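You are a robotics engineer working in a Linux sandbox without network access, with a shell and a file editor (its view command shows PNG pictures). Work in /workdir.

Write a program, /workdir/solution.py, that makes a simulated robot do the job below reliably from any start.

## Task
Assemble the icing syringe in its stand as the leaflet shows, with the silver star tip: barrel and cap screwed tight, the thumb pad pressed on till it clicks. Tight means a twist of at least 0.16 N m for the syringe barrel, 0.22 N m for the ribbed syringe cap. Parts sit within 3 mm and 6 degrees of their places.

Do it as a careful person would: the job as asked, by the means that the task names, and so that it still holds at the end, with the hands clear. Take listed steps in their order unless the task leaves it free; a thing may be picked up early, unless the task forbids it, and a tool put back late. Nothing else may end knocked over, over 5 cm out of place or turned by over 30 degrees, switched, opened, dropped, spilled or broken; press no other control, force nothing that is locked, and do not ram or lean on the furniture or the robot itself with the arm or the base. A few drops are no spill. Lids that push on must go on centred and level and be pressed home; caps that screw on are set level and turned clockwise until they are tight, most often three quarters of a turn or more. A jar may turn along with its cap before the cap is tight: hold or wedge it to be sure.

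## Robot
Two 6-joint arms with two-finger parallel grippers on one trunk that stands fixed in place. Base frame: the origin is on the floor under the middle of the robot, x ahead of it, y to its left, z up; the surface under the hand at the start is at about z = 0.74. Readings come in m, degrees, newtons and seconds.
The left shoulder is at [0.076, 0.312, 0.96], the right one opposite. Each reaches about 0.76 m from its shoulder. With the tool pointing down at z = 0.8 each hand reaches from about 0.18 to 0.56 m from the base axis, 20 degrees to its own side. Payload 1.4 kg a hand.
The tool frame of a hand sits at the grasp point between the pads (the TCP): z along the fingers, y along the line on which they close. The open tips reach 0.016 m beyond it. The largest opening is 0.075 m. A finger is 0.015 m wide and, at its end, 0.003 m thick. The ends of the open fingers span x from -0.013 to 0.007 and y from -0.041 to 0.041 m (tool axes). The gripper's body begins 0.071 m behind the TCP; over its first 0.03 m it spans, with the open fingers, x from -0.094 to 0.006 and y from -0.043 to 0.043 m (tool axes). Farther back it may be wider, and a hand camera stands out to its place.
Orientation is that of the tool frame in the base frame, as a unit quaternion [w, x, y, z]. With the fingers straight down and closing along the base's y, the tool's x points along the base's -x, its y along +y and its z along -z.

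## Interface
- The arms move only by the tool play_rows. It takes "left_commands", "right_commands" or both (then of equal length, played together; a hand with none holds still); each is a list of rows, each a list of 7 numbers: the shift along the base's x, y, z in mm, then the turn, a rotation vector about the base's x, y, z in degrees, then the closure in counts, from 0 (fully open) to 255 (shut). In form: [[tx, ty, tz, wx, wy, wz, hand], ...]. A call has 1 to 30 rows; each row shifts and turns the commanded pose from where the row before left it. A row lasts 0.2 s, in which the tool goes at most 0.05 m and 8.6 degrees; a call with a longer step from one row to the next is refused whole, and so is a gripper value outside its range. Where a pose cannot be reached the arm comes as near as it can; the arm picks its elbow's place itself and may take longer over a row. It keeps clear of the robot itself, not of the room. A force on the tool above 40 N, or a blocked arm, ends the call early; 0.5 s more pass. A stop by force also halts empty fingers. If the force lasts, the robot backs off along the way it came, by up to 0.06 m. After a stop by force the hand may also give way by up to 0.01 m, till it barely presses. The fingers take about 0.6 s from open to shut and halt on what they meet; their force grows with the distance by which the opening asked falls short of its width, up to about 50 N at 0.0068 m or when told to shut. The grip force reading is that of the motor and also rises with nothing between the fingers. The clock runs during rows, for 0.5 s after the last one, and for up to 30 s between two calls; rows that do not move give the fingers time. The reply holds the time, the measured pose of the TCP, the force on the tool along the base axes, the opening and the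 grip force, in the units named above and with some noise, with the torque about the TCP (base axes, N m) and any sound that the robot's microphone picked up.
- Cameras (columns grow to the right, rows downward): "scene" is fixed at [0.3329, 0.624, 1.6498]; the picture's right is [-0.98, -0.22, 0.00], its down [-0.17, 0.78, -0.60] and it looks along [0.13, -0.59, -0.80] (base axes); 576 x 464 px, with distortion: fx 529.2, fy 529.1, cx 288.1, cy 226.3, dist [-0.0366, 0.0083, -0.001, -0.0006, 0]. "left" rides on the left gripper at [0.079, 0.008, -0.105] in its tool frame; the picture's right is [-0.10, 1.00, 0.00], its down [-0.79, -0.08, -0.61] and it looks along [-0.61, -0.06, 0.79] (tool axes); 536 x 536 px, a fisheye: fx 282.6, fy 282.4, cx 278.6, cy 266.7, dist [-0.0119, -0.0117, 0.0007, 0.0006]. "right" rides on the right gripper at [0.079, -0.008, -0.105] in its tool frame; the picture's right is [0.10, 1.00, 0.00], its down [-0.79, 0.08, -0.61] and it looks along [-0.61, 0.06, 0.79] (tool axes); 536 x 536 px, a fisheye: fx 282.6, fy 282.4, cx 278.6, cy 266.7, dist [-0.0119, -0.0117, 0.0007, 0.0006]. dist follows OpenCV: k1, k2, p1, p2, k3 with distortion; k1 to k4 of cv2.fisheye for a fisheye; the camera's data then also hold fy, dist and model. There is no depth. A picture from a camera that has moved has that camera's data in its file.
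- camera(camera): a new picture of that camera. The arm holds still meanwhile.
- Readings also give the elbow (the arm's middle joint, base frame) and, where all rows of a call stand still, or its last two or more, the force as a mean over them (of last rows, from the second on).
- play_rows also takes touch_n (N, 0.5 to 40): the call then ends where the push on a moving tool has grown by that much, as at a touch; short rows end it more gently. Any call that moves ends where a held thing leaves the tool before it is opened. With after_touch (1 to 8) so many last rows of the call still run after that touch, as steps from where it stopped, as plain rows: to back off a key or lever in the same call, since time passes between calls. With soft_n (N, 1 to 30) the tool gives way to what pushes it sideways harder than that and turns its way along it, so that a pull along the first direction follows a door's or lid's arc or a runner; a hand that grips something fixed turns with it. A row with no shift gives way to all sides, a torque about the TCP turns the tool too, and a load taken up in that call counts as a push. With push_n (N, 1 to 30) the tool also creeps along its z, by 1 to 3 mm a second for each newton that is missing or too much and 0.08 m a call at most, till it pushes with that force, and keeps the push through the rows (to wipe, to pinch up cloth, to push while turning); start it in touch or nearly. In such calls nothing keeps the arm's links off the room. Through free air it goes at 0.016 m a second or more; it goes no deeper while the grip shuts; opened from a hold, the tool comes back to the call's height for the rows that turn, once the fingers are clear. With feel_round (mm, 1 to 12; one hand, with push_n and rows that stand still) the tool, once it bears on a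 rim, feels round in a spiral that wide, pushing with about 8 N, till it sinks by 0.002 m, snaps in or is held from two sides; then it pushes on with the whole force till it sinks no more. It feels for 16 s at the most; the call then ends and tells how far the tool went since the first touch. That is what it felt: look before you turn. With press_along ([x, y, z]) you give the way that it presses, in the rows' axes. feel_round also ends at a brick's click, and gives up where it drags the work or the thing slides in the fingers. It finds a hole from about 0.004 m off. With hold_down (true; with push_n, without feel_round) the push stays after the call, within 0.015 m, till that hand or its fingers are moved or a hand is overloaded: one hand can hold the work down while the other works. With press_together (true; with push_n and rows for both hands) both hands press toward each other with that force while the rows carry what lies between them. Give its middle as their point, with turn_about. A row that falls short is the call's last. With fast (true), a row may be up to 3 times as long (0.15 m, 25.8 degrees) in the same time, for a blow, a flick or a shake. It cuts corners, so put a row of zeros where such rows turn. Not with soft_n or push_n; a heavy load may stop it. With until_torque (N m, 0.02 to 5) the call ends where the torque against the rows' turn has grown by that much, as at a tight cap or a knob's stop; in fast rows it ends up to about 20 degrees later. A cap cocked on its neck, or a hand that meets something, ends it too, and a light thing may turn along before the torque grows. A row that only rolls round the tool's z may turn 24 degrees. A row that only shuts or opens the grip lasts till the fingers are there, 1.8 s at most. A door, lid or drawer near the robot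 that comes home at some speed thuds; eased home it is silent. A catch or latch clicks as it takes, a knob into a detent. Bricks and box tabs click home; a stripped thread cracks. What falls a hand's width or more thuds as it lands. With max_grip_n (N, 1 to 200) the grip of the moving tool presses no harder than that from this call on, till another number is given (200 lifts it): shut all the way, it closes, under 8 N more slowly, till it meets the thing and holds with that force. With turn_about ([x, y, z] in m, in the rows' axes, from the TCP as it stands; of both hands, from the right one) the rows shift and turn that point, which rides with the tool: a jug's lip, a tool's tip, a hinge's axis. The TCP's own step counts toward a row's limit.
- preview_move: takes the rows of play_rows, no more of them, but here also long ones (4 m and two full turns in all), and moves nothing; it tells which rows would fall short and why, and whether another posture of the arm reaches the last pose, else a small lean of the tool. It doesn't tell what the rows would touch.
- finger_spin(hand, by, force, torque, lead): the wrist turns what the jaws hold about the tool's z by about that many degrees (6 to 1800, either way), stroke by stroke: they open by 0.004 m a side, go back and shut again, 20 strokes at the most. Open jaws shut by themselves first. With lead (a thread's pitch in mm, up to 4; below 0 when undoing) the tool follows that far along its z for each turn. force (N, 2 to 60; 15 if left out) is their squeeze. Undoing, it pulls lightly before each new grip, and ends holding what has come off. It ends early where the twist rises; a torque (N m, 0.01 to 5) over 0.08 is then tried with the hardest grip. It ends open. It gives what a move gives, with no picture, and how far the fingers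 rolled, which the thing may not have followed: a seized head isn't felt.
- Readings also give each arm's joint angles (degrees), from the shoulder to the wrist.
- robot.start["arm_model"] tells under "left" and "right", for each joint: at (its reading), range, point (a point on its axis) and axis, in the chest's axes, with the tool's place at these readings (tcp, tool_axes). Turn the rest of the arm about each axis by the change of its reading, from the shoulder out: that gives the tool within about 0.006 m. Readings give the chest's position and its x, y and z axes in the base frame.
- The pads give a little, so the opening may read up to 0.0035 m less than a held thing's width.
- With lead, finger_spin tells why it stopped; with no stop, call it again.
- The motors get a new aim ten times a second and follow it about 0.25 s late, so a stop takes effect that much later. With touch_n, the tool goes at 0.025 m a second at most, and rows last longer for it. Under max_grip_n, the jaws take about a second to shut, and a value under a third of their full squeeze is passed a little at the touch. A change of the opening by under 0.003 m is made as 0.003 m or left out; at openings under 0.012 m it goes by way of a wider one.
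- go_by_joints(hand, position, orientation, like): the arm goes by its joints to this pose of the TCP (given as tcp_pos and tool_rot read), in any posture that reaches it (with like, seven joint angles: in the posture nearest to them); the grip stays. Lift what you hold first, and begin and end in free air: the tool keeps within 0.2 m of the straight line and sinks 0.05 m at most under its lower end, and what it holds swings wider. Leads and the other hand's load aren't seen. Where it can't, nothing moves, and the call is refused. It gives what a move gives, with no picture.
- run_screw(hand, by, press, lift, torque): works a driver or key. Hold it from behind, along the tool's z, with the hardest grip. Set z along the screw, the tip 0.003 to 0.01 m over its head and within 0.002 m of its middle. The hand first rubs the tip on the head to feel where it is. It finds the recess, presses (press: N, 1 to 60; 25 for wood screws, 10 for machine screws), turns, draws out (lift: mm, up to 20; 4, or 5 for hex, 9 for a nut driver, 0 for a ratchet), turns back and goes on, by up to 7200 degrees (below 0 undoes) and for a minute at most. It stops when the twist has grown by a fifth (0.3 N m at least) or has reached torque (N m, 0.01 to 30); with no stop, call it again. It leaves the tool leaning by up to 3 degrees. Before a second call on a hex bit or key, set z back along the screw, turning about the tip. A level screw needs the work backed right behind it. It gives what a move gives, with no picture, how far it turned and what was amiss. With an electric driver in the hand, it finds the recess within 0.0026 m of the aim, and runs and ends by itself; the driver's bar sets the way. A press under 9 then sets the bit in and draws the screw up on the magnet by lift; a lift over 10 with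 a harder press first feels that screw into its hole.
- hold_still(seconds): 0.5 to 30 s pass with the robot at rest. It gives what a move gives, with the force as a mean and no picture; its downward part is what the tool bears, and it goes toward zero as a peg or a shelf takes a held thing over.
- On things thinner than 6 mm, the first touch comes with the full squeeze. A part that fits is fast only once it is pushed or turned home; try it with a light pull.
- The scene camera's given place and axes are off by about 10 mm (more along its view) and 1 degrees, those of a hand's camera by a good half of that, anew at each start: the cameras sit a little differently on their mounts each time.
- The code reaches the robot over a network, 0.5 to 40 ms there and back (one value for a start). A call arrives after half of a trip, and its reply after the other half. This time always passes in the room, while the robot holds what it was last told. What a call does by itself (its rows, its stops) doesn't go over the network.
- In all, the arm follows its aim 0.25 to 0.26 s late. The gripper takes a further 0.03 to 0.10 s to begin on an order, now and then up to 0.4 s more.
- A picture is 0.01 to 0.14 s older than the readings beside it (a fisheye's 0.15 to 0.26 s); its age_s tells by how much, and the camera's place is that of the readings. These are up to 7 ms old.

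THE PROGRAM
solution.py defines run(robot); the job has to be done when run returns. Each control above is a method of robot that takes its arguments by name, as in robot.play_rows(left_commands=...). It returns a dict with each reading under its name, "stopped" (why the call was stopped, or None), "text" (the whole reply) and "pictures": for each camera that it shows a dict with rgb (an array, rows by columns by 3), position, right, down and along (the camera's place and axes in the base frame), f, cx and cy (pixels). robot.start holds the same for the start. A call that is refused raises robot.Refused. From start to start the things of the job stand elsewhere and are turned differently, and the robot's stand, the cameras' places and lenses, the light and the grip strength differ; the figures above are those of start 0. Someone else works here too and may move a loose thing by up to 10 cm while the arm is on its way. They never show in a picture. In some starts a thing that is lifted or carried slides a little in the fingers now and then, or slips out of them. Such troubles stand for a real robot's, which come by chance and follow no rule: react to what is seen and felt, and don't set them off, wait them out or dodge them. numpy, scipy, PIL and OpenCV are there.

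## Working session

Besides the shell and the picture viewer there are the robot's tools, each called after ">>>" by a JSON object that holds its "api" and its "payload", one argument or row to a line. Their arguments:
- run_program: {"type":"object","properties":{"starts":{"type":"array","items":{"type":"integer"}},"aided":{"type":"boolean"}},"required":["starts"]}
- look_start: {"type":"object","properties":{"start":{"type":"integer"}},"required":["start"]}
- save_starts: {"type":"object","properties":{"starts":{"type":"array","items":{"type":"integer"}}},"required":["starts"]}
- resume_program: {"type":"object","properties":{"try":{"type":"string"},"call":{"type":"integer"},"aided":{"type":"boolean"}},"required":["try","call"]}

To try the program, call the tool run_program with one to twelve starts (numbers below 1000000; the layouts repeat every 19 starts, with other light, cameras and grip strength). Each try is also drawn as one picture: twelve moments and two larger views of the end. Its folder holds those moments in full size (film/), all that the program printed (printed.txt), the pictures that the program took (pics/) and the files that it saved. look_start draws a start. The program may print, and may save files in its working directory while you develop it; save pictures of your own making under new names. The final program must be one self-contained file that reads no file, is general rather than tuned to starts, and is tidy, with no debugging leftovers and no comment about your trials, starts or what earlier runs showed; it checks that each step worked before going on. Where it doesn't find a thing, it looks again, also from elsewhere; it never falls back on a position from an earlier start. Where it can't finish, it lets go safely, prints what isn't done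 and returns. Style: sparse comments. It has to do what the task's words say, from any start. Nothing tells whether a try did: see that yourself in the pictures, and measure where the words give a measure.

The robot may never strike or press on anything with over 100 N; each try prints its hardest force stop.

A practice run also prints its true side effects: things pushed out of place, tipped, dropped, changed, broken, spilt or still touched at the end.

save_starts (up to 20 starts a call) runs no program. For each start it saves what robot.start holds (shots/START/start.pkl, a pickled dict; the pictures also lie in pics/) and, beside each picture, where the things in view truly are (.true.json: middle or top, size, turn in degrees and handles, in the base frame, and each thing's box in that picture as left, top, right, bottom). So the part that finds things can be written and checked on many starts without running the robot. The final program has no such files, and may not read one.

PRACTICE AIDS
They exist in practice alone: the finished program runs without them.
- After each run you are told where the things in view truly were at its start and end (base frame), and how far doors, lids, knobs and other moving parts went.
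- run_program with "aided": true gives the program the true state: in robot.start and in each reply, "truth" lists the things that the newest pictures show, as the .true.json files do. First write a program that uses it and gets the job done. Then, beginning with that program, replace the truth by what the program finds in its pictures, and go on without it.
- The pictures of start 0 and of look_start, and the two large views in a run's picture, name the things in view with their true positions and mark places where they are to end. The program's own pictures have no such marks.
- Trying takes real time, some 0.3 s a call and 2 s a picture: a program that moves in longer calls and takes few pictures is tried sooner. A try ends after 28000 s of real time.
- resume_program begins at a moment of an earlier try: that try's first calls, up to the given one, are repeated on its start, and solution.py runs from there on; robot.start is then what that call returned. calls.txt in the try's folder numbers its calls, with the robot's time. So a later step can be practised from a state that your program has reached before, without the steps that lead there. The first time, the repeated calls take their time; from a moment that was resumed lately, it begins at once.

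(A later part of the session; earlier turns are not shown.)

>>> {"api": "run_program", "payload": {
  "starts": [121,128,129,131,115,116,117],
  "aided": true
}}

```text
start 121: the program ran to its end; ended at 962 s after 568 calls; force stops 0; side effects: none; picture: runs/063_start121/film.png
truly, at the start (base frame, m): syringe stand middle [0.558, 0.001, 0.78], turned -100.0 degrees; six-sided syringe nose middle [0.383, 0.22, 0.76], turned -3.0 degrees; collared star tip middle [0.395, 0.327, 0.766], turned 176.0 degrees; chilled buttercream roll middle [0.589, 0.387, 0.756], turned 90.0 degrees; syringe plunger middle [0.6, -0.282, 0.773], turned -157.0 degrees; winged finger grip middle [0.491, -0.194, 0.754], turned -31.0 degrees; syringe barrel middle [0.467, 0.417, 0.769], turned 130.0 degrees; ribbed syringe cap middle [0.472, -0.3, 0.758], turned -90.0 degrees; thumb pad middle [0.478, -0.411, 0.751], turned 11.0 degrees; collared plain tip middle [0.472, 0.237, 0.781], turned -90.0 degrees
truly, at the end (base frame, m): syringe stand middle [0.278, -0.044, 0.772], turned -60.0 degrees; six-sided syringe nose middle [0.278, -0.044, 0.811], turned 59.0 degrees; collared star tip middle [0.278, -0.044, 0.808], turned 127.0 degrees; chilled buttercream roll middle [0.278, -0.044, 0.866], turned 140.0 degrees; syringe plunger middle [0.278, -0.044, 0.939], turned -163.0 degrees; winged finger grip middle [0.278, -0.044, 0.913], turned 180.0 degrees; syringe barrel middle [0.278, -0.044, 0.872], turned 115.0 degrees; ribbed syringe cap middle [0.278, -0.044, 0.926], turned -68.0 degrees; thumb pad middle [0.278, -0.044, 0.983], turned -154.0 degrees; collared plain tip middle [0.472, 0.237, 0.78], turned -90.0 degrees
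ALL IN PLACE

start 128: the program ran to its end; ended at 864 s after 521 calls; force stops 0; side effects: none; picture: runs/063_start128/film.png
truly, at the start (base frame, m): syringe stand middle [0.533, 0.01, 0.782], turned -1.0 degrees; six-sided syringe nose middle [0.438, 0.228, 0.761], turned 60.0 degrees; collared star tip middle [0.482, 0.143, 0.776], turned -132.0 degrees; chilled buttercream roll middle [0.63, 0.347, 0.756], turned 91.0 degrees; syringe plunger middle [0.499, -0.12, 0.792], turned 22.0 degrees; winged finger grip middle [0.522, -0.203, 0.754], turned -30.0 degrees; syringe barrel middle [0.487, 0.379, 0.772], turned -46.0 degrees; ribbed syringe cap middle [0.514, -0.322, 0.758], turned 139.0 degrees; thumb pad middle [0.563, -0.396, 0.76], turned 170.0 degrees; collared plain tip middle [0.522, 0.237, 0.781], turned -90.0 degrees
truly, at the end (base frame, m): syringe stand middle [0.289, -0.024, 0.772], turned -46.0 degrees; six-sided syringe nose middle [0.289, -0.024, 0.811], turned 72.0 degrees; collared star tip middle [0.289, -0.024, 0.808], turned 168.0 degrees; chilled buttercream roll middle [0.29, -0.024, 0.866], turned -108.0 degrees; syringe plunger middle [0.289, -0.024, 0.939], turned 53.0 degrees; winged finger grip middle [0.289, -0.024, 0.913], turned 13.0 degrees; syringe barrel middle [0.289, -0.024, 0.872], turned -140.0 degrees; ribbed syringe cap middle [0.289, -0.024, 0.926], turned -3.0 degrees; thumb pad middle [0.289, -0.024, 0.983], turned -71.0 degrees; collared plain tip middle [0.522, 0.237, 0.781], turned -90.0 degrees
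ALL IN PLACE

start 129: the program ran to its end; ended at 822 s after 502 calls; force stops 0; side effects: none; picture: runs/063_start129/film.png
truly, at the start (base frame, m): syringe stand middle [0.522, 0.05, 0.782], turned -90.0 degrees; six-sided syringe nose middle [0.442, 0.283, 0.762], turned 87.0 degrees; collared star tip middle [0.406, 0.335, 0.749], turned 82.0 degrees; chilled buttercream roll middle [0.507, 0.498, 0.756], turned 179.0 degrees; syringe plunger middle [0.582, -0.053, 0.792], turned -46.0 degrees; winged finger grip middle [0.463, -0.224, 0.754], turned -30.0 degrees; syringe barrel middle [0.588, 0.361, 0.772], turned -133.0 degrees; ribbed syringe cap middle [0.581, -0.257, 0.758], turned -142.0 degrees; thumb pad middle [0.584, -0.362, 0.751], turned 75.0 degrees; collared plain tip middle [0.522, 0.287, 0.781], turned -90.0 degrees
truly, at the end (base frame, m): syringe stand middle [0.272, -0.038, 0.772], turned -122.0 degrees; six-sided syringe nose middle [0.271, -0.038, 0.811], turned -3.0 degrees; collared star tip middle [0.271, -0.039, 0.808], turned 92.0 degrees; chilled buttercream roll middle [0.272, -0.039, 0.866], turned -118.0 degrees; syringe plunger middle [0.271, -0.038, 0.939], turned -32.0 degrees; winged finger grip middle [0.271, -0.039, 0.913], turned 177.0 degrees; syringe barrel middle [0.271, -0.038, 0.872], turned 125.0 degrees; ribbed syringe cap middle [0.271, -0.038, 0.926], turned -121.0 degrees; thumb pad middle [0.271, -0.038, 0.983], turned -139.0 degrees; collared plain tip middle [0.522, 0.287, 0.781], turned -90.0 degrees
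ALL IN PLACE

start 131: the program ran to its end; ended at 869 s after 535 calls; force stops 0; side effects: none; picture: runs/063_start131/film.png
truly, at the start (base frame, m): syringe stand middle [0.559, 0.056, 0.78], turned -47.0 degrees; six-sided syringe nose middle [0.408, 0.12, 0.765], turned -11.0 degrees; collared star tip middle [0.392, 0.271, 0.766], turned -6.0 degrees; chilled buttercream roll middle [0.588, 0.312, 0.756], turned -90.0 degrees; syringe plunger middle [0.502, -0.193, 0.792], turned -31.0 degrees; winged finger grip middle [0.403, -0.227, 0.754], turned 103.0 degrees; syringe barrel middle [0.461, 0.378, 0.768], turned 129.0 degrees; ribbed syringe cap middle [0.539, -0.26, 0.758], turned 160.0 degrees; thumb pad middle [0.499, -0.42, 0.76], turned 73.0 degrees; collared plain tip middle [0.472, 0.187, 0.781], turned -90.0 degrees; syringe parts board middle [0.472, -0.05, 0.763], turned -90.0 degrees
truly, at the end (base frame, m): syringe stand middle [0.274, -0.031, 0.772], turned -91.0 degrees; six-sided syringe nose middle [0.274, -0.031, 0.811], turned 89.0 degrees; collared star tip middle [0.275, -0.031, 0.808], turned -52.0 degrees; chilled buttercream roll middle [0.275, -0.031, 0.866], turned -63.0 degrees; syringe plunger middle [0.274, -0.031, 0.939], turned -1.0 degrees; winged finger grip middle [0.274, -0.031, 0.913], turned 90.0 degrees; syringe barrel middle [0.274, -0.031, 0.872], turned 23.0 degrees; ribbed syringe cap middle [0.274, -0.031, 0.926], turned -162.0 degrees; thumb pad middle [0.274, -0.031, 0.983], turned -166.0 degrees; collared plain tip middle [0.472, 0.187, 0.781], turned -90.0 degrees
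ALL IN PLACE

start 115: the program ran to its end; ended at 910 s after 565 calls; force stops 0; side effects: syringe cream broken; picture: runs/063_start115/film.png
truly, at the start (base frame, m): syringe stand middle [0.507, 0.015, 0.782], turned -179.0 degrees; six-sided syringe nose middle [0.573, 0.199, 0.765], turned 12.0 degrees; collared star tip middle [0.477, 0.221, 0.776], turned 9.0 degrees; chilled buttercream roll middle [0.562, 0.369, 0.781], turned -111.0 degrees; syringe plunger middle [0.515, -0.355, 0.792], turned 176.0 degrees; winged finger grip middle [0.559, -0.204, 0.754], turned -79.0 degrees; syringe barrel middle [0.46, 0.32, 0.772], turned 109.0 degrees; ribbed syringe cap middle [0.522, -0.3, 0.758], turned -90.0 degrees; thumb pad middle [0.59, -0.324, 0.76], turned -45.0 degrees; collared plain tip middle [0.522, 0.237, 0.781], turned -90.0 degrees
truly, at the end (base frame, m): syringe stand middle [0.276, -0.037, 0.772], turned 127.0 degrees; six-sided syringe nose middle [0.276, -0.037, 0.811], turned -54.0 degrees; collared star tip middle [0.276, -0.037, 0.808], turned -53.0 degrees; chilled buttercream roll middle [0.277, -0.036, 0.866], turned 174.0 degrees; syringe plunger middle [0.276, -0.037, 0.939], turned -152.0 degrees; winged finger grip middle [0.276, -0.037, 0.913], turned 134.0 degrees; syringe barrel middle [0.276, -0.037, 0.872], turned 166.0 degrees; ribbed syringe cap middle [0.276, -0.037, 0.926], turned -22.0 degrees; thumb pad middle [0.276, -0.037, 0.983], turned 73.0 degrees; collared plain tip middle [0.522, 0.237, 0.78], turned -90.0 degrees
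ALL IN PLACE

start 116: the program ran to its end; ended at 914 s after 560 calls; force stops 0; side effects: none; picture: runs/063_start116/film.png
truly, at the start (base frame, m): syringe stand middle [0.522, -0.05, 0.782], turned -90.0 degrees; six-sided syringe nose middle [0.557, 0.078, 0.765], turned 31.0 degrees; collared star tip middle [0.485, 0.127, 0.776], turned -13.0 degrees; chilled buttercream roll middle [0.519, 0.369, 0.771], turned -7.0 degrees; syringe plunger middle [0.382, -0.202, 0.751], turned 107.0 degrees; winged finger grip middle [0.547, -0.251, 0.754], turned -30.0 degrees; syringe barrel middle [0.457, 0.281, 0.772], turned -90.0 degrees; ribbed syringe cap middle [0.59, -0.465, 0.754], turned -15.0 degrees; thumb pad middle [0.436, -0.313, 0.75], turned 123.0 degrees; syringe parts board middle [0.522, -0.05, 0.763], turned -90.0 degrees; collared plain tip middle [0.522, 0.187, 0.781], turned -90.0 degrees; syringe leaflet middle [0.763, -0.245, 0.873], turned -92.0 degrees
truly, at the end (base frame, m): syringe stand middle [0.267, -0.045, 0.772], turned -46.0 degrees; six-sided syringe nose middle [0.267, -0.045, 0.811], turned 13.0 degrees; collared star tip middle [0.267, -0.045, 0.808], turned -74.0 degrees; chilled buttercream roll middle [0.268, -0.046, 0.866], turned -93.0 degrees; syringe plunger middle [0.268, -0.045, 0.939], turned -33.0 degrees; winged finger grip middle [0.267, -0.045, 0.913], turned 14.0 degrees; syringe barrel middle [0.267, -0.045, 0.872], turned -85.0 degrees; ribbed syringe cap middle [0.267, -0.045, 0.926], turned -178.0 degrees; thumb pad middle [0.268, -0.045, 0.983], turned -134.0 degrees; collared plain tip middle [0.522, 0.187, 0.78], turned -90.0 degrees
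ALL IN PLACE

start 117: the program ran to its end; ended at 939 s after 553 calls; force stops 0; side effects: none; picture: runs/063_start117/film.png
truly, at the start (base frame, m): syringe stand middle [0.546, 0.006, 0.782], turned 11.0 degrees; six-sided syringe nose middle [0.568, 0.138, 0.765], turned 51.0 degrees; collared star tip middle [0.439, 0.16, 0.766], turned 114.0 degrees; chilled buttercream roll middle [0.458, 0.353, 0.781], turned -37.0 degrees; syringe plunger middle [0.637, -0.107, 0.766], turned 111.0 degrees; winged finger grip middle [0.461, -0.224, 0.754], turned -59.0 degrees; syringe barrel middle [0.545, 0.291, 0.772], turned 47.0 degrees; ribbed syringe cap middle [0.516, -0.333, 0.758], turned 118.0 degrees; thumb pad middle [0.59, -0.323, 0.76], turned 154.0 degrees; collared plain tip middle [0.522, 0.237, 0.781], turned -90.0 degrees; syringe parts board middle [0.522, 0.0, 0.763], turned -90.0 degrees
truly, at the end (base frame, m): syringe stand middle [0.268, -0.041, 0.772], turned -31.0 degrees; six-sided syringe nose middle [0.268, -0.041, 0.811], turned 27.0 degrees; collared star tip middle [0.268, -0.041, 0.808], turned 39.0 degrees; chilled buttercream roll middle [0.268, -0.041, 0.866], turned -103.0 degrees; syringe plunger middle [0.268, -0.04, 0.939], turned 176.0 degrees; winged finger grip middle [0.269, -0.041, 0.913], turned -31.0 degrees; syringe barrel middle [0.268, -0.041, 0.872], turned 138.0 degrees; ribbed syringe cap middle [0.268, -0.041, 0.926], turned 7.0 degrees; thumb pad middle [0.268, -0.04, 0.983], turned -102.0 degrees; collared plain tip middle [0.522, 0.237, 0.78], turned -90.0 degrees
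ALL IN PLACE
```

```bash
cd /workdir && for s in 121 128 129 131 115 116 117; do echo "-- $s"; awk '/checkpoint.*roll/{f=1} /checkpoint.*plunger/{f=0} f' runs/063_start$s/log.txt | grep -E "pick |  gap|in hand|place |STUCK|RETRY|wriggled|TEXT.*(left|fell|thud|stop|block|force|crack)" | cut -c1-170 | head -14; done
```

```text
-- 121
c262 t419 p58  pick roll left 3.561 beta 108 [-0.0095  0.      0.0029]
c272 t447 p61    gap 0.0286 0.032 2.1
c274 t448 p62    in hand [-4.0 -0.0 -1.2 | 0.2 32.1 0.5] gap 0.0286 up 0.01279
c276 t451 p63    in hand [-2.6 0.4 -1.8 | 0.4 32.2 0.8] gap 0.0286 up 0.04081
c276 t451 p63  place True 2.164
-- 128
c253 t407 p56  pick roll left 3.346 beta 108 [-0.0095 -0.      0.0029]
c265 t441 p59    gap 0.0297 0.032 1.1
c267 t443 p60    in hand [-2.9 0.2 -2.8 | 0.1 30.6 0.3] gap 0.0296 up 0.01664
c269 t446 p61    in hand [-4.4 0.0 -2.1 | 0.2 55.8 0.3] gap 0.0296 up 0.03675
c269 t446 p61  place True 1.718
-- 129
c242 t386 p55  pick roll left 2.234 beta 120 [-0.0087 -0.      0.001 ]
c253 t412 p58    gap 0.0288 0.032 8.6
c255 t414 p59    in hand [0.3 0.1 -0.4 | 0.1 -1.3 0.0] gap 0.026 up 0.0282
c255 t414 p59  place True 1.248
-- 131
c264 t420 p55  pick roll left 3.403 beta 108 [-0.0095  0.      0.0029]
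c276 t449 p58    gap 0.0262 0.032 6.3
c278 t451 p59    in hand [1.2 -0.0 0.9 | 0.1 -0.1 -0.2] gap 0.026 up 0.02913
c278 t451 p59  place True 2.573
-- 115
c280 t446 p64  pick roll left 1.617 beta 24 [-0.0039 -0.0011  0.0651]
c292 t472 p67    gap 0.0304 0.032 0.6
c294 t474 p68    in hand [-1.4 0.4 0.8 | -0.4 -0.6 0.6] gap 0.0224 up 0.02893
c294 t474 p68  place True 0.9156
-- 116
c248 t414 p55  pick roll left 1.549 beta 24 [-0.0039 -0.0011  0.0651]
c265 t441 p58    gap 0.031 0.032 0.2
c267 t443 p59    in hand [0.5 0.1 0.8 | 0.1 0.1 0.2] gap 0.0277 up 0.02857
c267 t443 p59  place True 0.8864
-- 117
c265 t446 p62  pick roll left 1.542 beta 24 [-0.0039 -0.0011  0.0651]
c275 t471 p65    gap 0.0299 0.032 9.4
c277 t473 p66    in hand [-1.5 0.9 -0.2 | -0.9 0.1 0.4] gap 0.0279 up 0.0315
c277 t473 p66  place True 0.9455
```

```bash
cd /workdir && awk '/checkpoint.*roll/{f=1} /checkpoint.*plunger/{f=0} f' runs/063_start115/log.txt | grep -vE "follow|settle |fit |guess|see " | cut -c1-220 | head -70; cat src/devlog.py
```

```text
c280 t446 p64  === checkpoint roll
c280 t446 p64  pick roll left 1.617 beta 24 [-0.0039 -0.0011  0.0651]
c285 t464 p65     watch roll 0.8187 120.2
c287 t466 p66     watch roll 0.8513 133.7
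c289 t468 p67     watch roll 0.8255 143.3
c291 t470 p67    settled [-1.0 -0.9 -0.4 | -0.2 0.6 0.1]
c292 t472 p67    gap 0.0304 0.032 0.6
c294 t474 p68     watch roll 0.8404 103.6
c294 t474 p68    in hand [-1.4 0.4 0.8 | -0.4 -0.6 0.6] gap 0.0224 up 0.02893
c294 t474 p68  place True 0.9156
c297 t483 p69     watch roll 0.8429 106.2
c297 t483 p69     watch stand 0.7883 305
c299 t485 p70     watch roll 0.7869 106.1
c299 t485 p70     watch stand 0.8207 305.4
c302 t489 p70    above [0.2 -0.8 3.6 | -0.5 -0.4 -0.1]  roll true [  1.  -1. 220.] yaw 48 tilt 1, believed [-0.0, -0.4, 220.6]
c303 t490 p70    landed [-0.3 0.1 -7.8 | 0.9 0.6 -0.1]  roll true [  1.   0. 209.] yaw 48 tilt 1, believed [0.1, -0.3, 209.2]
c304 t491 p70    lowered 0.1732 [0.6 -0.8 -0.1 | -0.1 -0.0 -0.0] 1.5  roll true [  1.  -1. 203.] yaw 48 tilt 0, believed [0.6, -0.7, 204.1]
c305 t492 p70    lowered 0.1682 [0.1 -0.5 -0.5 | 0.1 -0.0 -0.1] 0.2  roll true [  1.  -1. 198.] yaw 48 tilt 0, believed [0.1, -0.4, 198.7]
c306 t493 p70    lowered 0.1632 [1.3 0.3 0.0 | -0.0 -0.0 0.1] 1.4  roll true [  1.   0. 193.] yaw 48 tilt 0, believed [1.3, 0.4, 194.3]
c307 t494 p70    lowered 0.1582 [-0.4 -1.6 -0.7 | -0.1 -0.1 -0.2] 1  roll true [  1.  -1. 188.] yaw 48 tilt 0, believed [-0.5, -1.4, 188.5]
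c308 t496 p70    lowered 0.1532 [1.4 -0.0 1.2 | -0.1 -0.0 0.1] 0.8  roll true [  1.  -1. 185.] yaw 48 tilt 0, believed [1.4, 0.1, 185.4]
c309 t497 p70    lowered 0.1482 [-1.3 -0.9 1.7 | -0.0 0.0 -0.3] 1.6  roll true [  1.   0. 181.] yaw 48 tilt 0, believed [-1.3, -0.8, 180.9]
c310 t498 p70    lowered 0.147 [1.8 0.2 0.3 | -0.1 -0.2 0.2] 1.7  roll true [  2.  -1. 178.] yaw 48 tilt 0, believed [1.7, 0.4, 178.3]
c312 t498 p71     watch roll 0.5162 105.2
c316 t503 p72     watch stand 0.8651 281.4
c316 t503 p72  CHECK roll 0.4935 101.5 0.2702 [-0.1 -0.4 -0.2 | -0.3 -0.1 0.0]  roll true [  1.   0. 126.] yaw 47 tilt 0, believed [-0.2, -0.3, 125.8]
c316 t503 p72  DONE roll  roll true [  1.   0. 126.] yaw 47 tilt 0, believed [-0.2, -0.3, 125.8]
"dev only: note() and seen() are injected as builtins"
import builtins,numpy as np,cv2,pickle,os,time,io
class Dev:
    out=None;calls=0;pics=0;t=0;echo=False;save=True;robot=None
def fmt(a):
    if isinstance(a,np.ndarray) and a.shape==(6,): return '[%.1f %.1f %.1f | %.1f %.1f %.1f]'%tuple(a*[1e3,1e3,1e3,57.3,57.3,57.3])
    if isinstance(a,np.ndarray): return np.array2string(a,precision=4,suppress_small=True,max_line_width=200)
    if isinstance(a,(float,np.floating)): return '%.4g'%a
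    return str(a)
def note(*a):
    line='c%d t%.0f p%d  '%(Dev.calls,Dev.t,Dev.pics-1)+' '.join(fmt(x) for x in a)
    if Dev.out: Dev.out.write(line+'\n');Dev.out.flush()
    if Dev.echo: print(line)
def overlay(view,sc=1):
    from geo import apply
    im=cv2.resize(np.uint8(view.image.clip(0,255))[...,::-1],None,fx=sc,fy=sc,interpolation=cv2.INTER_CUBIC)
    for n,s in view.sightings.items():
        if s.eye is None or not len(s.points[0]): continue
        uv=view.project(apply(s.thing.pose,s.points[0]))
        for u,v in uv: cv2.circle(im,(int((u+.5)*sc),int((v+.5)*sc)),0,(0,255,0) if s.score>.3 else (0,0,255),-1)
    return cv2.rotate(im,cv2.ROTATE_180)
def seen(scene,arm,view):
    Dev.pics+=1
    if Dev.out:
        os.makedirs('ov',exist_ok=True)
        cv2.imwrite('ov/%03d.jpg'%(Dev.pics-1),overlay(view,2),[1,88])
        note('   see',arm.side[0],' '.join('%s%.2f/%d'%(n[:3],s.score,s.count) for n,s in view.sightings.items() if s.count>=4 and n not in('plain tip',)))
        Dev.truth.update({NAMES.get(t['name'],t['name']):t for t in getattr(Dev,'last',{}).get('truth') or []})
NAMES={v:k for k,v in {'stand':'syringe stand','nose':'six-sided syringe nose','tip':'collared star tip','barrel':'syringe barrel','roll':'chilled buttercream roll','plunger':'syringe plunger','grip':'winged finger grip','cap':'ribbed syringe cap','pad':'thumb pad'}.items()}
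Dev.truth={}
def tru(S,*names,room=None):
    "true and believed middle relative to the stand's foot, mm"
    Dev.truth.update({NAMES.get(t['name'],t['name']):t for t in getattr(Dev,'last',{}).get('truth') or []})
    if room is not None:
        t=Dev.truth.get(names[0]);from geo import apply,angle
        return '' if not t else 'err %s tilt %.0f true %d'%(np.round((apply(room,S[names[0]].middle)-t['centre'])*1000).astype(int).tolist(),angle(room[:3,2],[0,0,1]),t['tilt'])
    if 'stand' not in Dev.truth: return ''
    o=np.array(Dev.truth['stand']['centre'])-[0,0,.032];out=''
    for n in names:
        t=Dev.truth.get(n)
        if t and S[n].known: out+=' %s true %s yaw %d tilt %d, believed %s'%(n,np.round((np.array(t['centre'])-o)*1000),t['yaw']-Dev.truth['stand']['yaw'],t['tilt'],np.round((S[n].centre-S['stand'].centre+[0,0,.032])*1000,1).tolist())
    return out
def record(arm,path,commands,ways,push,rest,done):
    if Dev.out: pickle.dump((arm.side,path[-1],commands[-1],ways[-1],push,rest,done,arm.heavy,arm.q,len(path),Dev.calls),open('follow.pkl','ab'))
builtins.record=record
builtins.tru=tru
builtins.note=note;builtins.seen=seen
class Proxy:
    def __init__(s,robot):
        s.r=robot;s.start=robot.start;s.Refused=robot.Refused
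    def __getattr__(s,name):
        f=getattr(s.r,name)
        def call(**k):
            r=f(**k)
            if name=='camera' and getattr(Dev,'job',None):
                os.makedirs('st',exist_ok=True);pic=dict(r['pictures'][k['camera']]);pic['rgb']=cv2.imencode('.png',pic['rgb'])[1]
                pickle.dump((dumps(Dev.job),k['camera'],pic,r.get('truth')),open('st/%03d.pkl'%Dev.pics,'wb'))
            Dev.calls+=1;Dev.t=r.get('t',Dev.t);Dev.last=r
            odd=[l for l in r.get('text','').split('\n') if l and not l.startswith(('t:','left_','right_','chest','left joints allow','right joints allow','stops so far'))] if name!='camera' else []
            if odd or r.get('stopped'): note('   TEXT',name,r.get('stopped'),' / '.join(odd)[:400])
            return r
        return call
def dumps(obj):
    from shape import Shape
    from parts import shapes
    from view import View
    f=io.BytesIO();p=pickle.Pickler(f);names={id(t.shape):n for n,t in (obj.scene if hasattr(obj,'scene') else obj).things.items()}
    p.persistent_id=lambda o:('shape',names[id(o)]) if isinstance(o,Shape) and id(o) in names else ('robot',0) if isinstance(o,Proxy) else ('none',0) if isinstance(o,View) else None
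    p.dump(obj);return f.getvalue()
_S={}
def loads(b,robot=None):
    from parts import shapes
    if not _S: _S.update(shapes())
    u=pickle.Unpickler(io.BytesIO(b));u.persistent_load=lambda k:_S[k[1]] if k[0]=='shape' else robot if k[0]=='robot' else None
    job=u.load()
    for t in job.scene.things.values(): t.__dict__.setdefault('failed',[])
    return job
def checkpoint(job,name):
    note('=== checkpoint',name)
    pickle.dump((dumps(job),Dev.calls,Dev.pics),open('ck_%s.pkl'%name,'wb'))
def restore(path,robot):
    b,Dev.calls,Dev.pics=pickle.load(open(path,'rb'));job=Dev.job=loads(b,robot);return job
def begin(robot):
    Dev.out=open('log.txt','w');return Proxy(robot)
builtins.checkpoint=checkpoint
def state(run,n):
    "job, arm, view, truth as they were just before picture n was used"
    import glob;from view import View
    b,side,pic,truth=pickle.load(open(glob.glob('/workdir/runs/%s*'%run)[0]+'/st/%03d.pkl'%n,'rb'));pic['rgb']=cv2.imdecode(pic['rgb'],1)
    job=loads(b);arm=job.scene.arms[side=='right']
    class R:
        def camera(s,camera): return {'pictures':{camera:pic}}
    arm.robot=R()
    return job,arm,job.scene.prepare(arm,arm.picture()),{NAMES.get(t['name'],t['name']):t for t in truth or []}
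def final(w):
    Dev.truth.update({NAMES.get(t['name'],t['name']):t for t in getattr(Dev,'last',{}).get('truth') or []})
    if 'stand' not in Dev.truth: return ''
    o=np.array(Dev.truth['stand']['centre'])-[0,0,.032];want=dict(nose=71,tip=68,barrel=132,roll=126,plunger=199,grip=173,cap=186,pad=243)
    bad=['%s%s'%(n,np.round((Dev.truth[n]['centre']-o)*1000-[0,0,z])) for n,z in want.items() if n in Dev.truth and np.linalg.norm((Dev.truth[n]['centre']-o)*1000-[0,0,z])>2.3]
    s='ALL IN PLACE' if not bad else 'OFF: '+' '.join(bad[:2]);note(s);return s
```

```bash
cd /workdir && cat t39.py; python t39.py 2>&1 | tail -110 | cut -c1-150; sed -n 288,300p runs/063_start115/calls.txt | cut -c1-200
```

```text
import sys,glob,pickle
sys.path[:0]=['/workdir/src']
from devlog import *
from job import *
for r in sys.argv[1:]:
    out=[]
    for f in sorted(glob.glob('runs/%s/st/*.pkl'%r))[55:]:
        b,side,pic,truth=pickle.load(open(f,'rb'));job=loads(b)
        for a in job.scene.arms:
            if a.held and a.held.name=='roll': out.append('%.1f/%.1f'%(a.gap*1e3,a.reply[a.side+'_grasp_force']))
    print(r,' '.join(out))
288 468.5 s play_rows
289 468.5 s camera
290 469.4 s go_by_joints
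291 470.1 s go_by_joints
292 471.8 s play_rows
293 474.4 s play_rows
294 474.4 s camera
295 481.7 s play_rows
296 482.9 s play_rows
297 482.9 s camera
298 485.4 s play_rows
299 485.4 s camera
300 487.6 s play_rows
```

```bash
cd /workdir && cat x_grip2.py; cat x_grip5.py; ls runs | grep -E "^(056|060|061|062)"
```

```text
import sys,os
os.environ['OMP_NUM_THREADS']=os.environ['OPENBLAS_NUM_THREADS']='1'
sys.path[:0]=['/workdir/src']
from devlog import *
from job import *
import job,work
LIMITS=[1]*8+[1.5]*8+[2]*6+[3]*6
class Done(Exception): pass
def run(robot):
    robot=begin(robot);w=Job(robot);w.survey();roll=w.scene['roll']
    plain=Arm.set_gap;rng=np.random.default_rng(1)
    def state(arm): return '%.1f/%.1f'%(arm.gap*1e3,arm.reply[arm.side+'_grasp_force'])
    def size(): return [(t['size'],round(t['centre'][2],3)) for t in Dev.last['truth'] if 'roll' in t['name']]
    def set_gap(arm,gap,newtons=200):
        if gap: return plain(arm,gap,newtons)
        print([t for t in Dev.last['truth'] if 'roll' in t['name']],file=Dev.out)
        here=arm.pose
        for n in LIMITS:
            plain(arm,rng.uniform(0.040,0.047));out=[state(arm)];t=Dev.t
            plain(arm,0,n);out+=[state(arm),'%.1fs'%(Dev.t-t)]
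            for dz in (0.012,0.012,0.012):
                arm.follow(arm.line(shifted(here,dz*Z),0.004)[0]);out.append(state(arm))
            out.append(size())
            arm.follow(arm.line(here,0.004)[0]);out.append(state(arm))
            note('MODE',n,*out)
        plain(arm,0.046)
        raise Done
    Arm.set_gap=set_gap
    arm,G,width=Plan(w.scene,roll,Goal(roll.pose[None,None],0.03)).pick()
    with suppress(Done): w.pick(roll,arm,G,width)
import sys,os
os.environ['OMP_NUM_THREADS']=os.environ['OPENBLAS_NUM_THREADS']='1'
sys.path[:0]=['/workdir/src']
from devlog import *
from job import *
import job,work
class Done(Exception): pass
MODES={52:'F',74:'F',71:'G',93:'G',91:'I',90:'I',109:'J',112:'J'}
def run(robot):
    mode=MODES[int(os.getcwd().split('start')[-1])]
    robot=begin(robot);w=Job(robot);w.survey();roll=w.scene['roll']
    def state(arm): return '%.1f/%.1f'%(arm.gap*1e3,arm.reply[arm.side+'_grasp_force'])+'!'*bool(arm.reply['stopped'])
    def rows(arm,gaps,limit=200):
        arm.closure=arm.counts(gaps[-1])
        arm.read(arm.robot.play_rows(**{arm.side+'_commands':[[0,0,0.2*(-1)**i,0,0,0,arm.counts(g)] for i,g in enumerate(gaps)]},max_grip_n=limit))
    def take_hold(arm,thing):
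        out=[]
        for k in range(40):
            arm.set_gap(0.046)
            if mode=='F': arm.set_gap(0.0295)
            if mode=='G': arm.set_gap(0.037);arm.set_gap(0.0295)
            if mode=='I': rows(arm,[0.0295,0.0295])
            if mode=='J': rows(arm,np.r_[np.linspace(0.045,0.0295,27),0.0295])
            out.append(state(arm))
        note('MODE',mode,*out)
        arm.set_gap(0.046)
        raise Done
    w.take_hold=take_hold
    arm,G,width=Plan(w.scene,roll,Goal(pose(p=[.28,-.04,.88])[None,None],0.06)).pick()
    with suppress(Done): w.pick(roll,arm,G,width)
056_start51
056_start75
056_start77
060_start111
060_start51
060_start52
060_start74
060_start77
060_start91
061_start111
061_start51
061_start52
061_start70
061_start71
061_start74
061_start91
061_start93
062_start109
062_start112
062_start52
062_start71
062_start74
062_start90
062_start91
062_start93
```

```bash
cd /workdir && for r in $(ls runs | grep -E "^(04[0-9]|05[0-9]|063)" | grep -v -E "^(049|058|056|055)"); do [ -f runs/$r/log.txt ] && awk -v r=$r '/pick roll/{f=1} /pick (plunger|barrel|tip|nose|grip|cap|pad|stand)/{f=0} f&&/  gap /{g=$5"/"$7} f&&/in hand/{for(i=1;i<=NF;i++) if($i=="gap") h=$(i+1); if(g!=""){printf "%s %s -> %s\n", r, g, h; g=""}}' runs/$r/log.txt; done | awk '{printf "%s %s>%s | ", substr($1,1,3) substr($1,10), $2, $4; if(NR%4==0) print ""}' | sed 's/0\.0\([0-9]\)/\1/g'; echo; grep -h MODE runs/056_*/log.txt | cut -c1-200 | sed 's/^c[0-9]* t[0-9]* p[0-9]*//' | cut -c1-75 | head -90
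```

```text
0408 262/7.2>257 | 0420 269/5.5>266 | 04212 278/6.7>27 | 04214 272/4>27 | 
0427 275/4.7>27 | 0429 269/5.3>265 | 04310 274/4.5>271 | 04315 275/9.5>256 | 
04316 27/6>267 | 0432 279/2.3>268 | 0436 274/9.5>264 | 0440 266/4.7>264 | 
0443 282/2.3>245 | 0444 281/2.3>252 | 0445 267/8.2>261 | 0446 281/3.3>241 | 
0447 282/2.6>253 | 0470 262/9.8>252 | 04711 268/5>268 | 04712 286/3.2>255 | 
04713 286/1.6>256 | 04717 271/11.6>258 | 04718 276/9.2>255 | 0476 281/9>271 | 
0478 28/1.8>253 | 04819 286/8.7>274 | 04821 27/9.9>252 | 04822 276/5.5>272 | 
04826 281/2.3>252 | 04832 27/5.1>267 | 04833 278/2.2>247 | 04834 274/8.9>255 | 
04836 281/2.4>252 | 04837 272/11.3>258 | 05050 273/6.5>267 | 05051 275/14.1>25 | 
05052 279/2.1>246 | 05054 275/6.3>271 | 05055 267/7.3>258 | 05056 275/6.6>267 | 
05057 284/2.3>253 | 05058 277/6.7>271 | 05069 274/6.9>267 | 05159 272/4.5>269 | 
05160 275/6>272 | 05161 267/5.4>265 | 05162 28/1.8>252 | 05163 275/5.8>269 | 
05164 283/1.6>255 | 05165 27/4.2>27 | 05166 274/6.4>27 | 05167 275/5.5>271 | 
05172 278/2.8>256 | 05273 274/6>27 | 05274 272/4.2>27 | 05274 265/13>253 | 
05275 284/2.2>252 | 05276 27/8.9>253 | 05277 27/12.2>231 | 05278 273/5.8>27 | 
05279 275/5.2>27 | 05280 276/6.2>27 | 05281 259/5.3>259 | 05282 266/9.5>259 | 
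05751 282/6.1>278 | 05774 285/1.6>288 | 05777 257/1.3>242 | 05783 291/1.2>291 | 
05784 281/5.3>277 | 05785 306/0.5>29 | 05786 268/6.2>264 | 05790 264/4.1>265 | 
05791 265/7.3>26 | 05793 279/6.6>271 | 059107 267/5.7>265 | 059108 282/6.7>273 | 
059109 279/2.4>279 | 059110 288/2.5>284 | 059111 269/12.9>226 | 059112 265/6>262 | 
059113 27/3>27 | 059114 289/1.1>289 | 063115 304/0.6>224 | 063116 31/0.2>277 | 
063117 299/9.4>279 | 063121 286/2.1>286 | 063128 297/1.1>296 | 063129 288/8.6>26 | 
063131 262/6.3>26 | 
  MODE 1 42.9/0.1 30.1/0.5 1.7s 30.1/0.7 30.1/1.0 30.1/1.3 [([0.032, 0.032,
  MODE 1 47.4/0.0 29.4/1.1 2.9s 29.4/1.1 29.4/1.3 29.4/1.3 [([0.032, 0.032,
  MODE 1 40.6/0.0 28.8/1.9 1.5s 29.1/0.9 29.1/1.4 29.1/1.7 [([0.032, 0.032,
  MODE 1 47.0/0.0 28.5/7.2 1.7s 27.5/3.3 27.5/3.0 27.5/2.6 [([0.032, 0.032,
  MODE 1 42.6/0.1 29.8/0.5 1.5s 29.8/1.2 29.8/1.2 29.8/1.0 [([0.032, 0.032,
  MODE 1 42.9/0.0 29.8/10.2 1.3s 27.2/3.6 27.5/3.0 27.2/3.1 [([0.032, 0.032
  MODE 1 46.4/0.1 26.6/6.3 2.3s 26.2/4.6 26.2/4.7 26.2/4.8 [([0.032, 0.032,
  MODE 1 43.2/0.0 27.5/6.9 1.5s 26.9/3.4 26.9/3.6 26.9/3.2 [([0.032, 0.032,
  MODE 1.5 44.2/0.0 28.5/1.2 1.7s 28.5/2.3 28.5/2.4 28.5/1.7 [([0.032, 0.03
  MODE 1.5 40.6/0.1 28.8/1.4 1.4s 28.8/1.6 28.8/0.9 28.8/1.5 [([0.032, 0.03
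  MODE 1.5 45.8/0.1 27.8/9.6 1.8s 26.6/3.9 26.6/3.1 26.6/3.3 [([0.032, 0.03
  MODE 1.5 43.5/0.0 27.5/5.0 1.5s 27.2/2.5 27.2/2.5 27.2/3.1 [([0.032, 0.03
  MODE 1.5 42.2/0.0 27.2/4.9 1.5s 26.9/2.4 26.9/2.9 26.9/3.4 [([0.032, 0.03
  MODE 1.5 46.1/0.0 28.5/1.2 2.0s 28.5/1.2 28.5/1.5 28.5/1.9 [([0.032, 0.03
  MODE 1.5 42.6/0.0 29.8/1.5 1.5s 29.8/1.7 29.8/1.1 29.8/1.4 [([0.032, 0.03
  MODE 1.5 42.9/0.1 26.2/4.1 2.2s 26.2/4.8 26.2/4.1 26.2/4.3 [([0.032, 0.03
  MODE 2 41.3/0.1 28.5/1.5 1.5s 28.5/1.4 28.5/1.8 28.5/1.3 [([0.032, 0.032,
  MODE 2 42.6/0.1 26.6/4.8 1.5s 26.6/3.3 26.6/3.8 26.6/3.5 [([0.032, 0.032,
  MODE 2 41.6/0.0 28.8/1.3 1.5s 28.8/1.8 28.8/2.2 28.8/1.6 [([0.032, 0.032,
  MODE 2 41.9/0.0 29.1/0.7 1.5s 25.3/6.4 25.3/6.2 25.3/6.5 [([0.032, 0.032,
  MODE 2 45.4/0.0 26.2/4.8 1.7s 26.2/3.2 26.2/3.4 26.2/3.0 [([0.032, 0.032,
  MODE 2 42.2/0.0 26.2/4.6 1.5s 25.9/4.2 25.9/3.9 25.9/3.3 [([0.032, 0.032,
  MODE 3 42.9/0.1 27.5/1.8 1.7s 24.3/7.4 24.3/7.6 24.3/7.1 [([0.032, 0.032,
  MODE 3 46.4/0.0 23.4/7.3 1.9s 23.0/4.8 23.0/5.6 23.0/4.8 [([0.032, 0.032,
  MODE 3 47.0/0.0 21.8/20.0 2.6s 21.8/7.1 21.8/7.0 21.8/7.1 [([0.032, 0.032
  MODE 3 44.8/0.1 23.0/7.1 1.9s 22.7/4.3 22.7/4.3 22.7/4.7 [([0.032, 0.032,
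  MODE 3 43.8/0.1 23.4/10.2 1.9s 21.4/5.0 21.8/7.2 21.8/6.8 [([0.032, 0.032
  MODE 3 41.6/0.1 23.4/8.7 1.7s 22.7/4.7 22.7/4.7 22.7/4.1 [([0.032, 0.032,
  MODE 1 42.8/0.0 30.2/0.8 1.5s 30.2/1.9 30.6/2.1 30.6/2.0 [([0.032, 0.032,
  MODE 1 46.4/0.1 31.0/1.8 1.7s 31.0/2.8 31.0/1.9 31.0/2.8 [([0.032, 0.032,
  MODE 1 41.0/0.0 31.3/2.2 1.3s 31.3/1.3 31.3/1.3 31.3/1.3 [([0.032, 0.032,
  MODE 1 46.8/0.1 29.2/1.6 1.8s 29.2/1.0 29.2/1.5 29.2/1.3 [([0.032, 0.032,
  MODE 1 42.1/0.0 30.2/1.7 1.3s 30.2/1.1 30.2/1.7 30.2/1.0 [([0.032, 0.032,
  MODE 1 42.5/0.1 31.0/1.7 1.6s 31.0/1.0 31.0/1.5 31.0/1.9 [([0.032, 0.032,
  MODE 1 46.1/0.1 30.2/1.3 1.7s 30.2/1.3 30.2/1.1 30.2/1.6 [([0.032, 0.032,
  MODE 1 43.2/0.1 30.6/1.4 1.5s 30.2/1.4 30.2/0.9 30.2/0.8 [([0.032, 0.032,
  MODE 1.5 43.6/0.1 28.8/1.5 1.6s 28.8/1.6 28.8/1.7 28.8/1.3 [([0.032, 0.03
  MODE 1.5 40.7/0.1 31.0/0.7 1.3s 31.0/2.3 31.0/1.2 31.0/1.6 [([0.032, 0.03
  MODE 1.5 45.4/0.1 29.5/1.2 1.9s 29.5/1.2 29.5/1.7 29.5/1.5 [([0.032, 0.03
  MODE 1.5 44.3/0.1 28.4/0.9 1.7s 28.4/1.7 28.4/1.1 28.4/1.5 [([0.032, 0.03
  MODE 1.5 42.5/0.0 26.6/6.2 1.5s 25.9/2.0 25.9/1.9 25.9/2.0 [([0.032, 0.03
  MODE 1.5 45.0/0.1 26.6/2.2 1.8s 26.6/1.9 26.6/1.1 26.6/1.7 [([0.032, 0.03
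  MODE 1.5 41.8/0.1 27.0/1.3 1.5s 20.5/5.0 20.5/5.2 20.5/5.3 [([0.032, 0.03
  MODE 1.5 43.2/0.0 22.3/5.6 2.0s 22.0/3.5 22.0/3.9 22.0/2.8 [([0.032, 0.03
  MODE 2 40.3/0.0 22.0/2.2 1.9s 0.0/0.2 0.0/1.2 0.0/0.6 [([0.032, 0.032, 0.
  MODE 2 42.8/0.1 0.0/0.1 3.1s 0.0/0.1 0.0/0.0 0.0/0.0 [([0.032, 0.032, 0.0
  MODE 2 41.0/0.1 0.0/25.7 3.1s 0.0/26.2 0.0/26.2 0.0/26.2 [([0.032, 0.032,
  MODE 2 41.4/0.1 0.0/21.6 3.1s 0.0/22.1 0.0/22.6 0.0/22.4 [([0.032, 0.032,
  MODE 2 45.4/0.1 0.0/3.4 3.3s 0.0/3.8 0.0/4.2 0.0/3.5 [([0.032, 0.032, 0.0
  MODE 2 41.8/0.1 0.0/16.8 3.3s 0.0/16.3 0.0/16.7 0.0/16.8 [([0.032, 0.032,
  MODE 3 43.2/0.1 1.1/0.1 3.1s 1.1/0.1 1.1/0.0 1.1/0.0 [([0.032, 0.032, 0.0
  MODE 3 46.1/0.1 0.0/25.7 3.5s 0.0/25.4 0.0/25.8 0.0/25.5 [([0.032, 0.032,
  MODE 3 46.4/0.2 0.0/39.3 3.3s 0.0/39.2 0.0/38.8 0.0/39.3 [([0.032, 0.032,
  MODE 3 44.6/0.0 0.0/0.1 3.2s 0.0/0.1 0.0/0.1 0.0/0.1 [([0.032, 0.032, 0.0
  MODE 3 43.9/0.0 0.0/28.2 3.4s 0.0/28.1 0.0/28.2 0.0/27.8 [([0.032, 0.032,
  MODE 3 42.5/0.1 0.7/0.1 2.9s 0.7/0.1 0.7/0.0 0.7/0.0 [([0.032, 0.032, 0.0
  MODE 1 42.9/0.1 30.4/1.1 1.5s 30.2/1.2 30.2/0.5 30.2/0.7 [([0.032, 0.032,
  MODE 1 47.3/0.1 29.4/1.0 2.0s 29.4/1.5 29.4/1.0 29.4/1.3 [([0.032, 0.032,
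  MODE 1 40.3/0.1 29.1/2.4 1.3s 28.9/2.1 28.9/1.9 28.9/1.5 [([0.032, 0.032,
  MODE 1 46.8/0.1 27.3/3.0 2.2s 27.3/2.7 27.3/3.2 27.3/3.2 [([0.032, 0.032,
  MODE 1 42.4/0.0 29.4/0.7 1.7s 29.4/0.9 29.4/1.8 29.4/1.8 [([0.032, 0.032,
  MODE 1 42.4/0.1 29.6/0.8 1.6s 29.9/0.7 29.9/1.0 29.9/0.5 [([0.032, 0.032,
  MODE 1 45.8/0.1 29.9/0.5 1.7s 30.2/1.0 29.9/1.0 30.2/1.5 [([0.032, 0.032,
  MODE 1 43.2/0.1 31.2/1.0 1.5s 31.2/0.6 31.2/1.1 31.2/1.6 [([0.032, 0.032,
  MODE 1.5 43.9/0.1 26.5/18.6 2.0s 24.4/5.9 24.4/5.5 24.4/5.1 [([0.032, 0.0
  MODE 1.5 40.6/0.2 27.8/0.9 1.6s 27.8/0.7 27.8/1.4 27.8/1.6 [([0.032, 0.03
  MODE 1.5 45.0/0.1 25.2/17.6 2.4s 23.4/5.7 23.7/5.7 23.7/5.6 [([0.032, 0.0
  MODE 1.5 43.7/0.1 27.8/0.7 1.7s 23.7/5.4 23.7/4.5 23.7/4.8 [([0.032, 0.03
  MODE 1.5 42.6/0.1 24.7/4.5 1.7s 24.2/2.5 24.2/1.9 24.2/3.0 [([0.032, 0.03
  MODE 1.5 45.2/0.0 24.4/4.8 2.0s 23.9/2.5 23.9/2.4 23.9/2.3 [([0.032, 0.03
  MODE 1.5 42.1/0.0 22.4/5.9 2.3s 21.8/4.6 21.8/4.9 21.8/4.0 [([0.032, 0.03
  MODE 1.5 42.9/0.1 24.2/1.4 1.9s 24.2/1.5 24.2/0.9 24.2/1.6 [([0.032, 0.03
  MODE 2 41.1/0.0 22.6/1.4 2.0s 0.0/0.0 0.0/0.2 0.0/0.1 [([0.032, 0.032, 0.
  MODE 2 42.6/0.1 0.0/0.0 3.1s 0.0/0.0 0.0/0.0 0.0/0.2 [([0.032, 0.032, 0.0
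  MODE 2 41.9/0.1 0.0/10.5 3.2s 0.0/10.3 0.0/10.2 0.0/10.2 [([0.032, 0.032,
  MODE 2 42.1/0.1 0.0/39.2 3.0s 0.0/39.1 0.0/39.2 0.0/39.4 [([0.032, 0.032,
  MODE 2 45.8/0.0 0.0/0.1 3.3s 0.0/0.0 0.0/0.0 0.0/0.1 [([0.032, 0.032, 0.0
  MODE 2 41.3/0.0 0.0/19.7 3.1s 0.0/19.6 0.0/20.4 0.0/19.4 [([0.032, 0.032,
  MODE 3 43.2/0.1 0.0/24.4 3.2s 0.0/24.3 0.0/24.0 0.0/24.2 [([0.032, 0.032,
  MODE 3 46.3/0.0 0.0/39.1 3.3s 0.0/39.1 0.0/39.2 0.0/39.7 [([0.032, 0.032,
  MODE 3 46.5/0.0 0.0/14.9 3.3s 0.0/15.5 0.0/15.0 0.0/15.2 [([0.032, 0.032,
  MODE 3 44.7/0.1 0.0/15.9 3.3s 0.0/15.9 0.0/16.2 0.0/15.7 [([0.032, 0.032,
  MODE 3 43.9/0.0 0.0/28.4 3.3s 0.0/28.5 0.0/28.4 0.0/28.2 [([0.032, 0.032,
  MODE 3 41.9/0.1 0.0/0.1 3.1s 0.0/0.0 0.0/0.0 0.0/0.1 [([0.032, 0.032, 0.0
```

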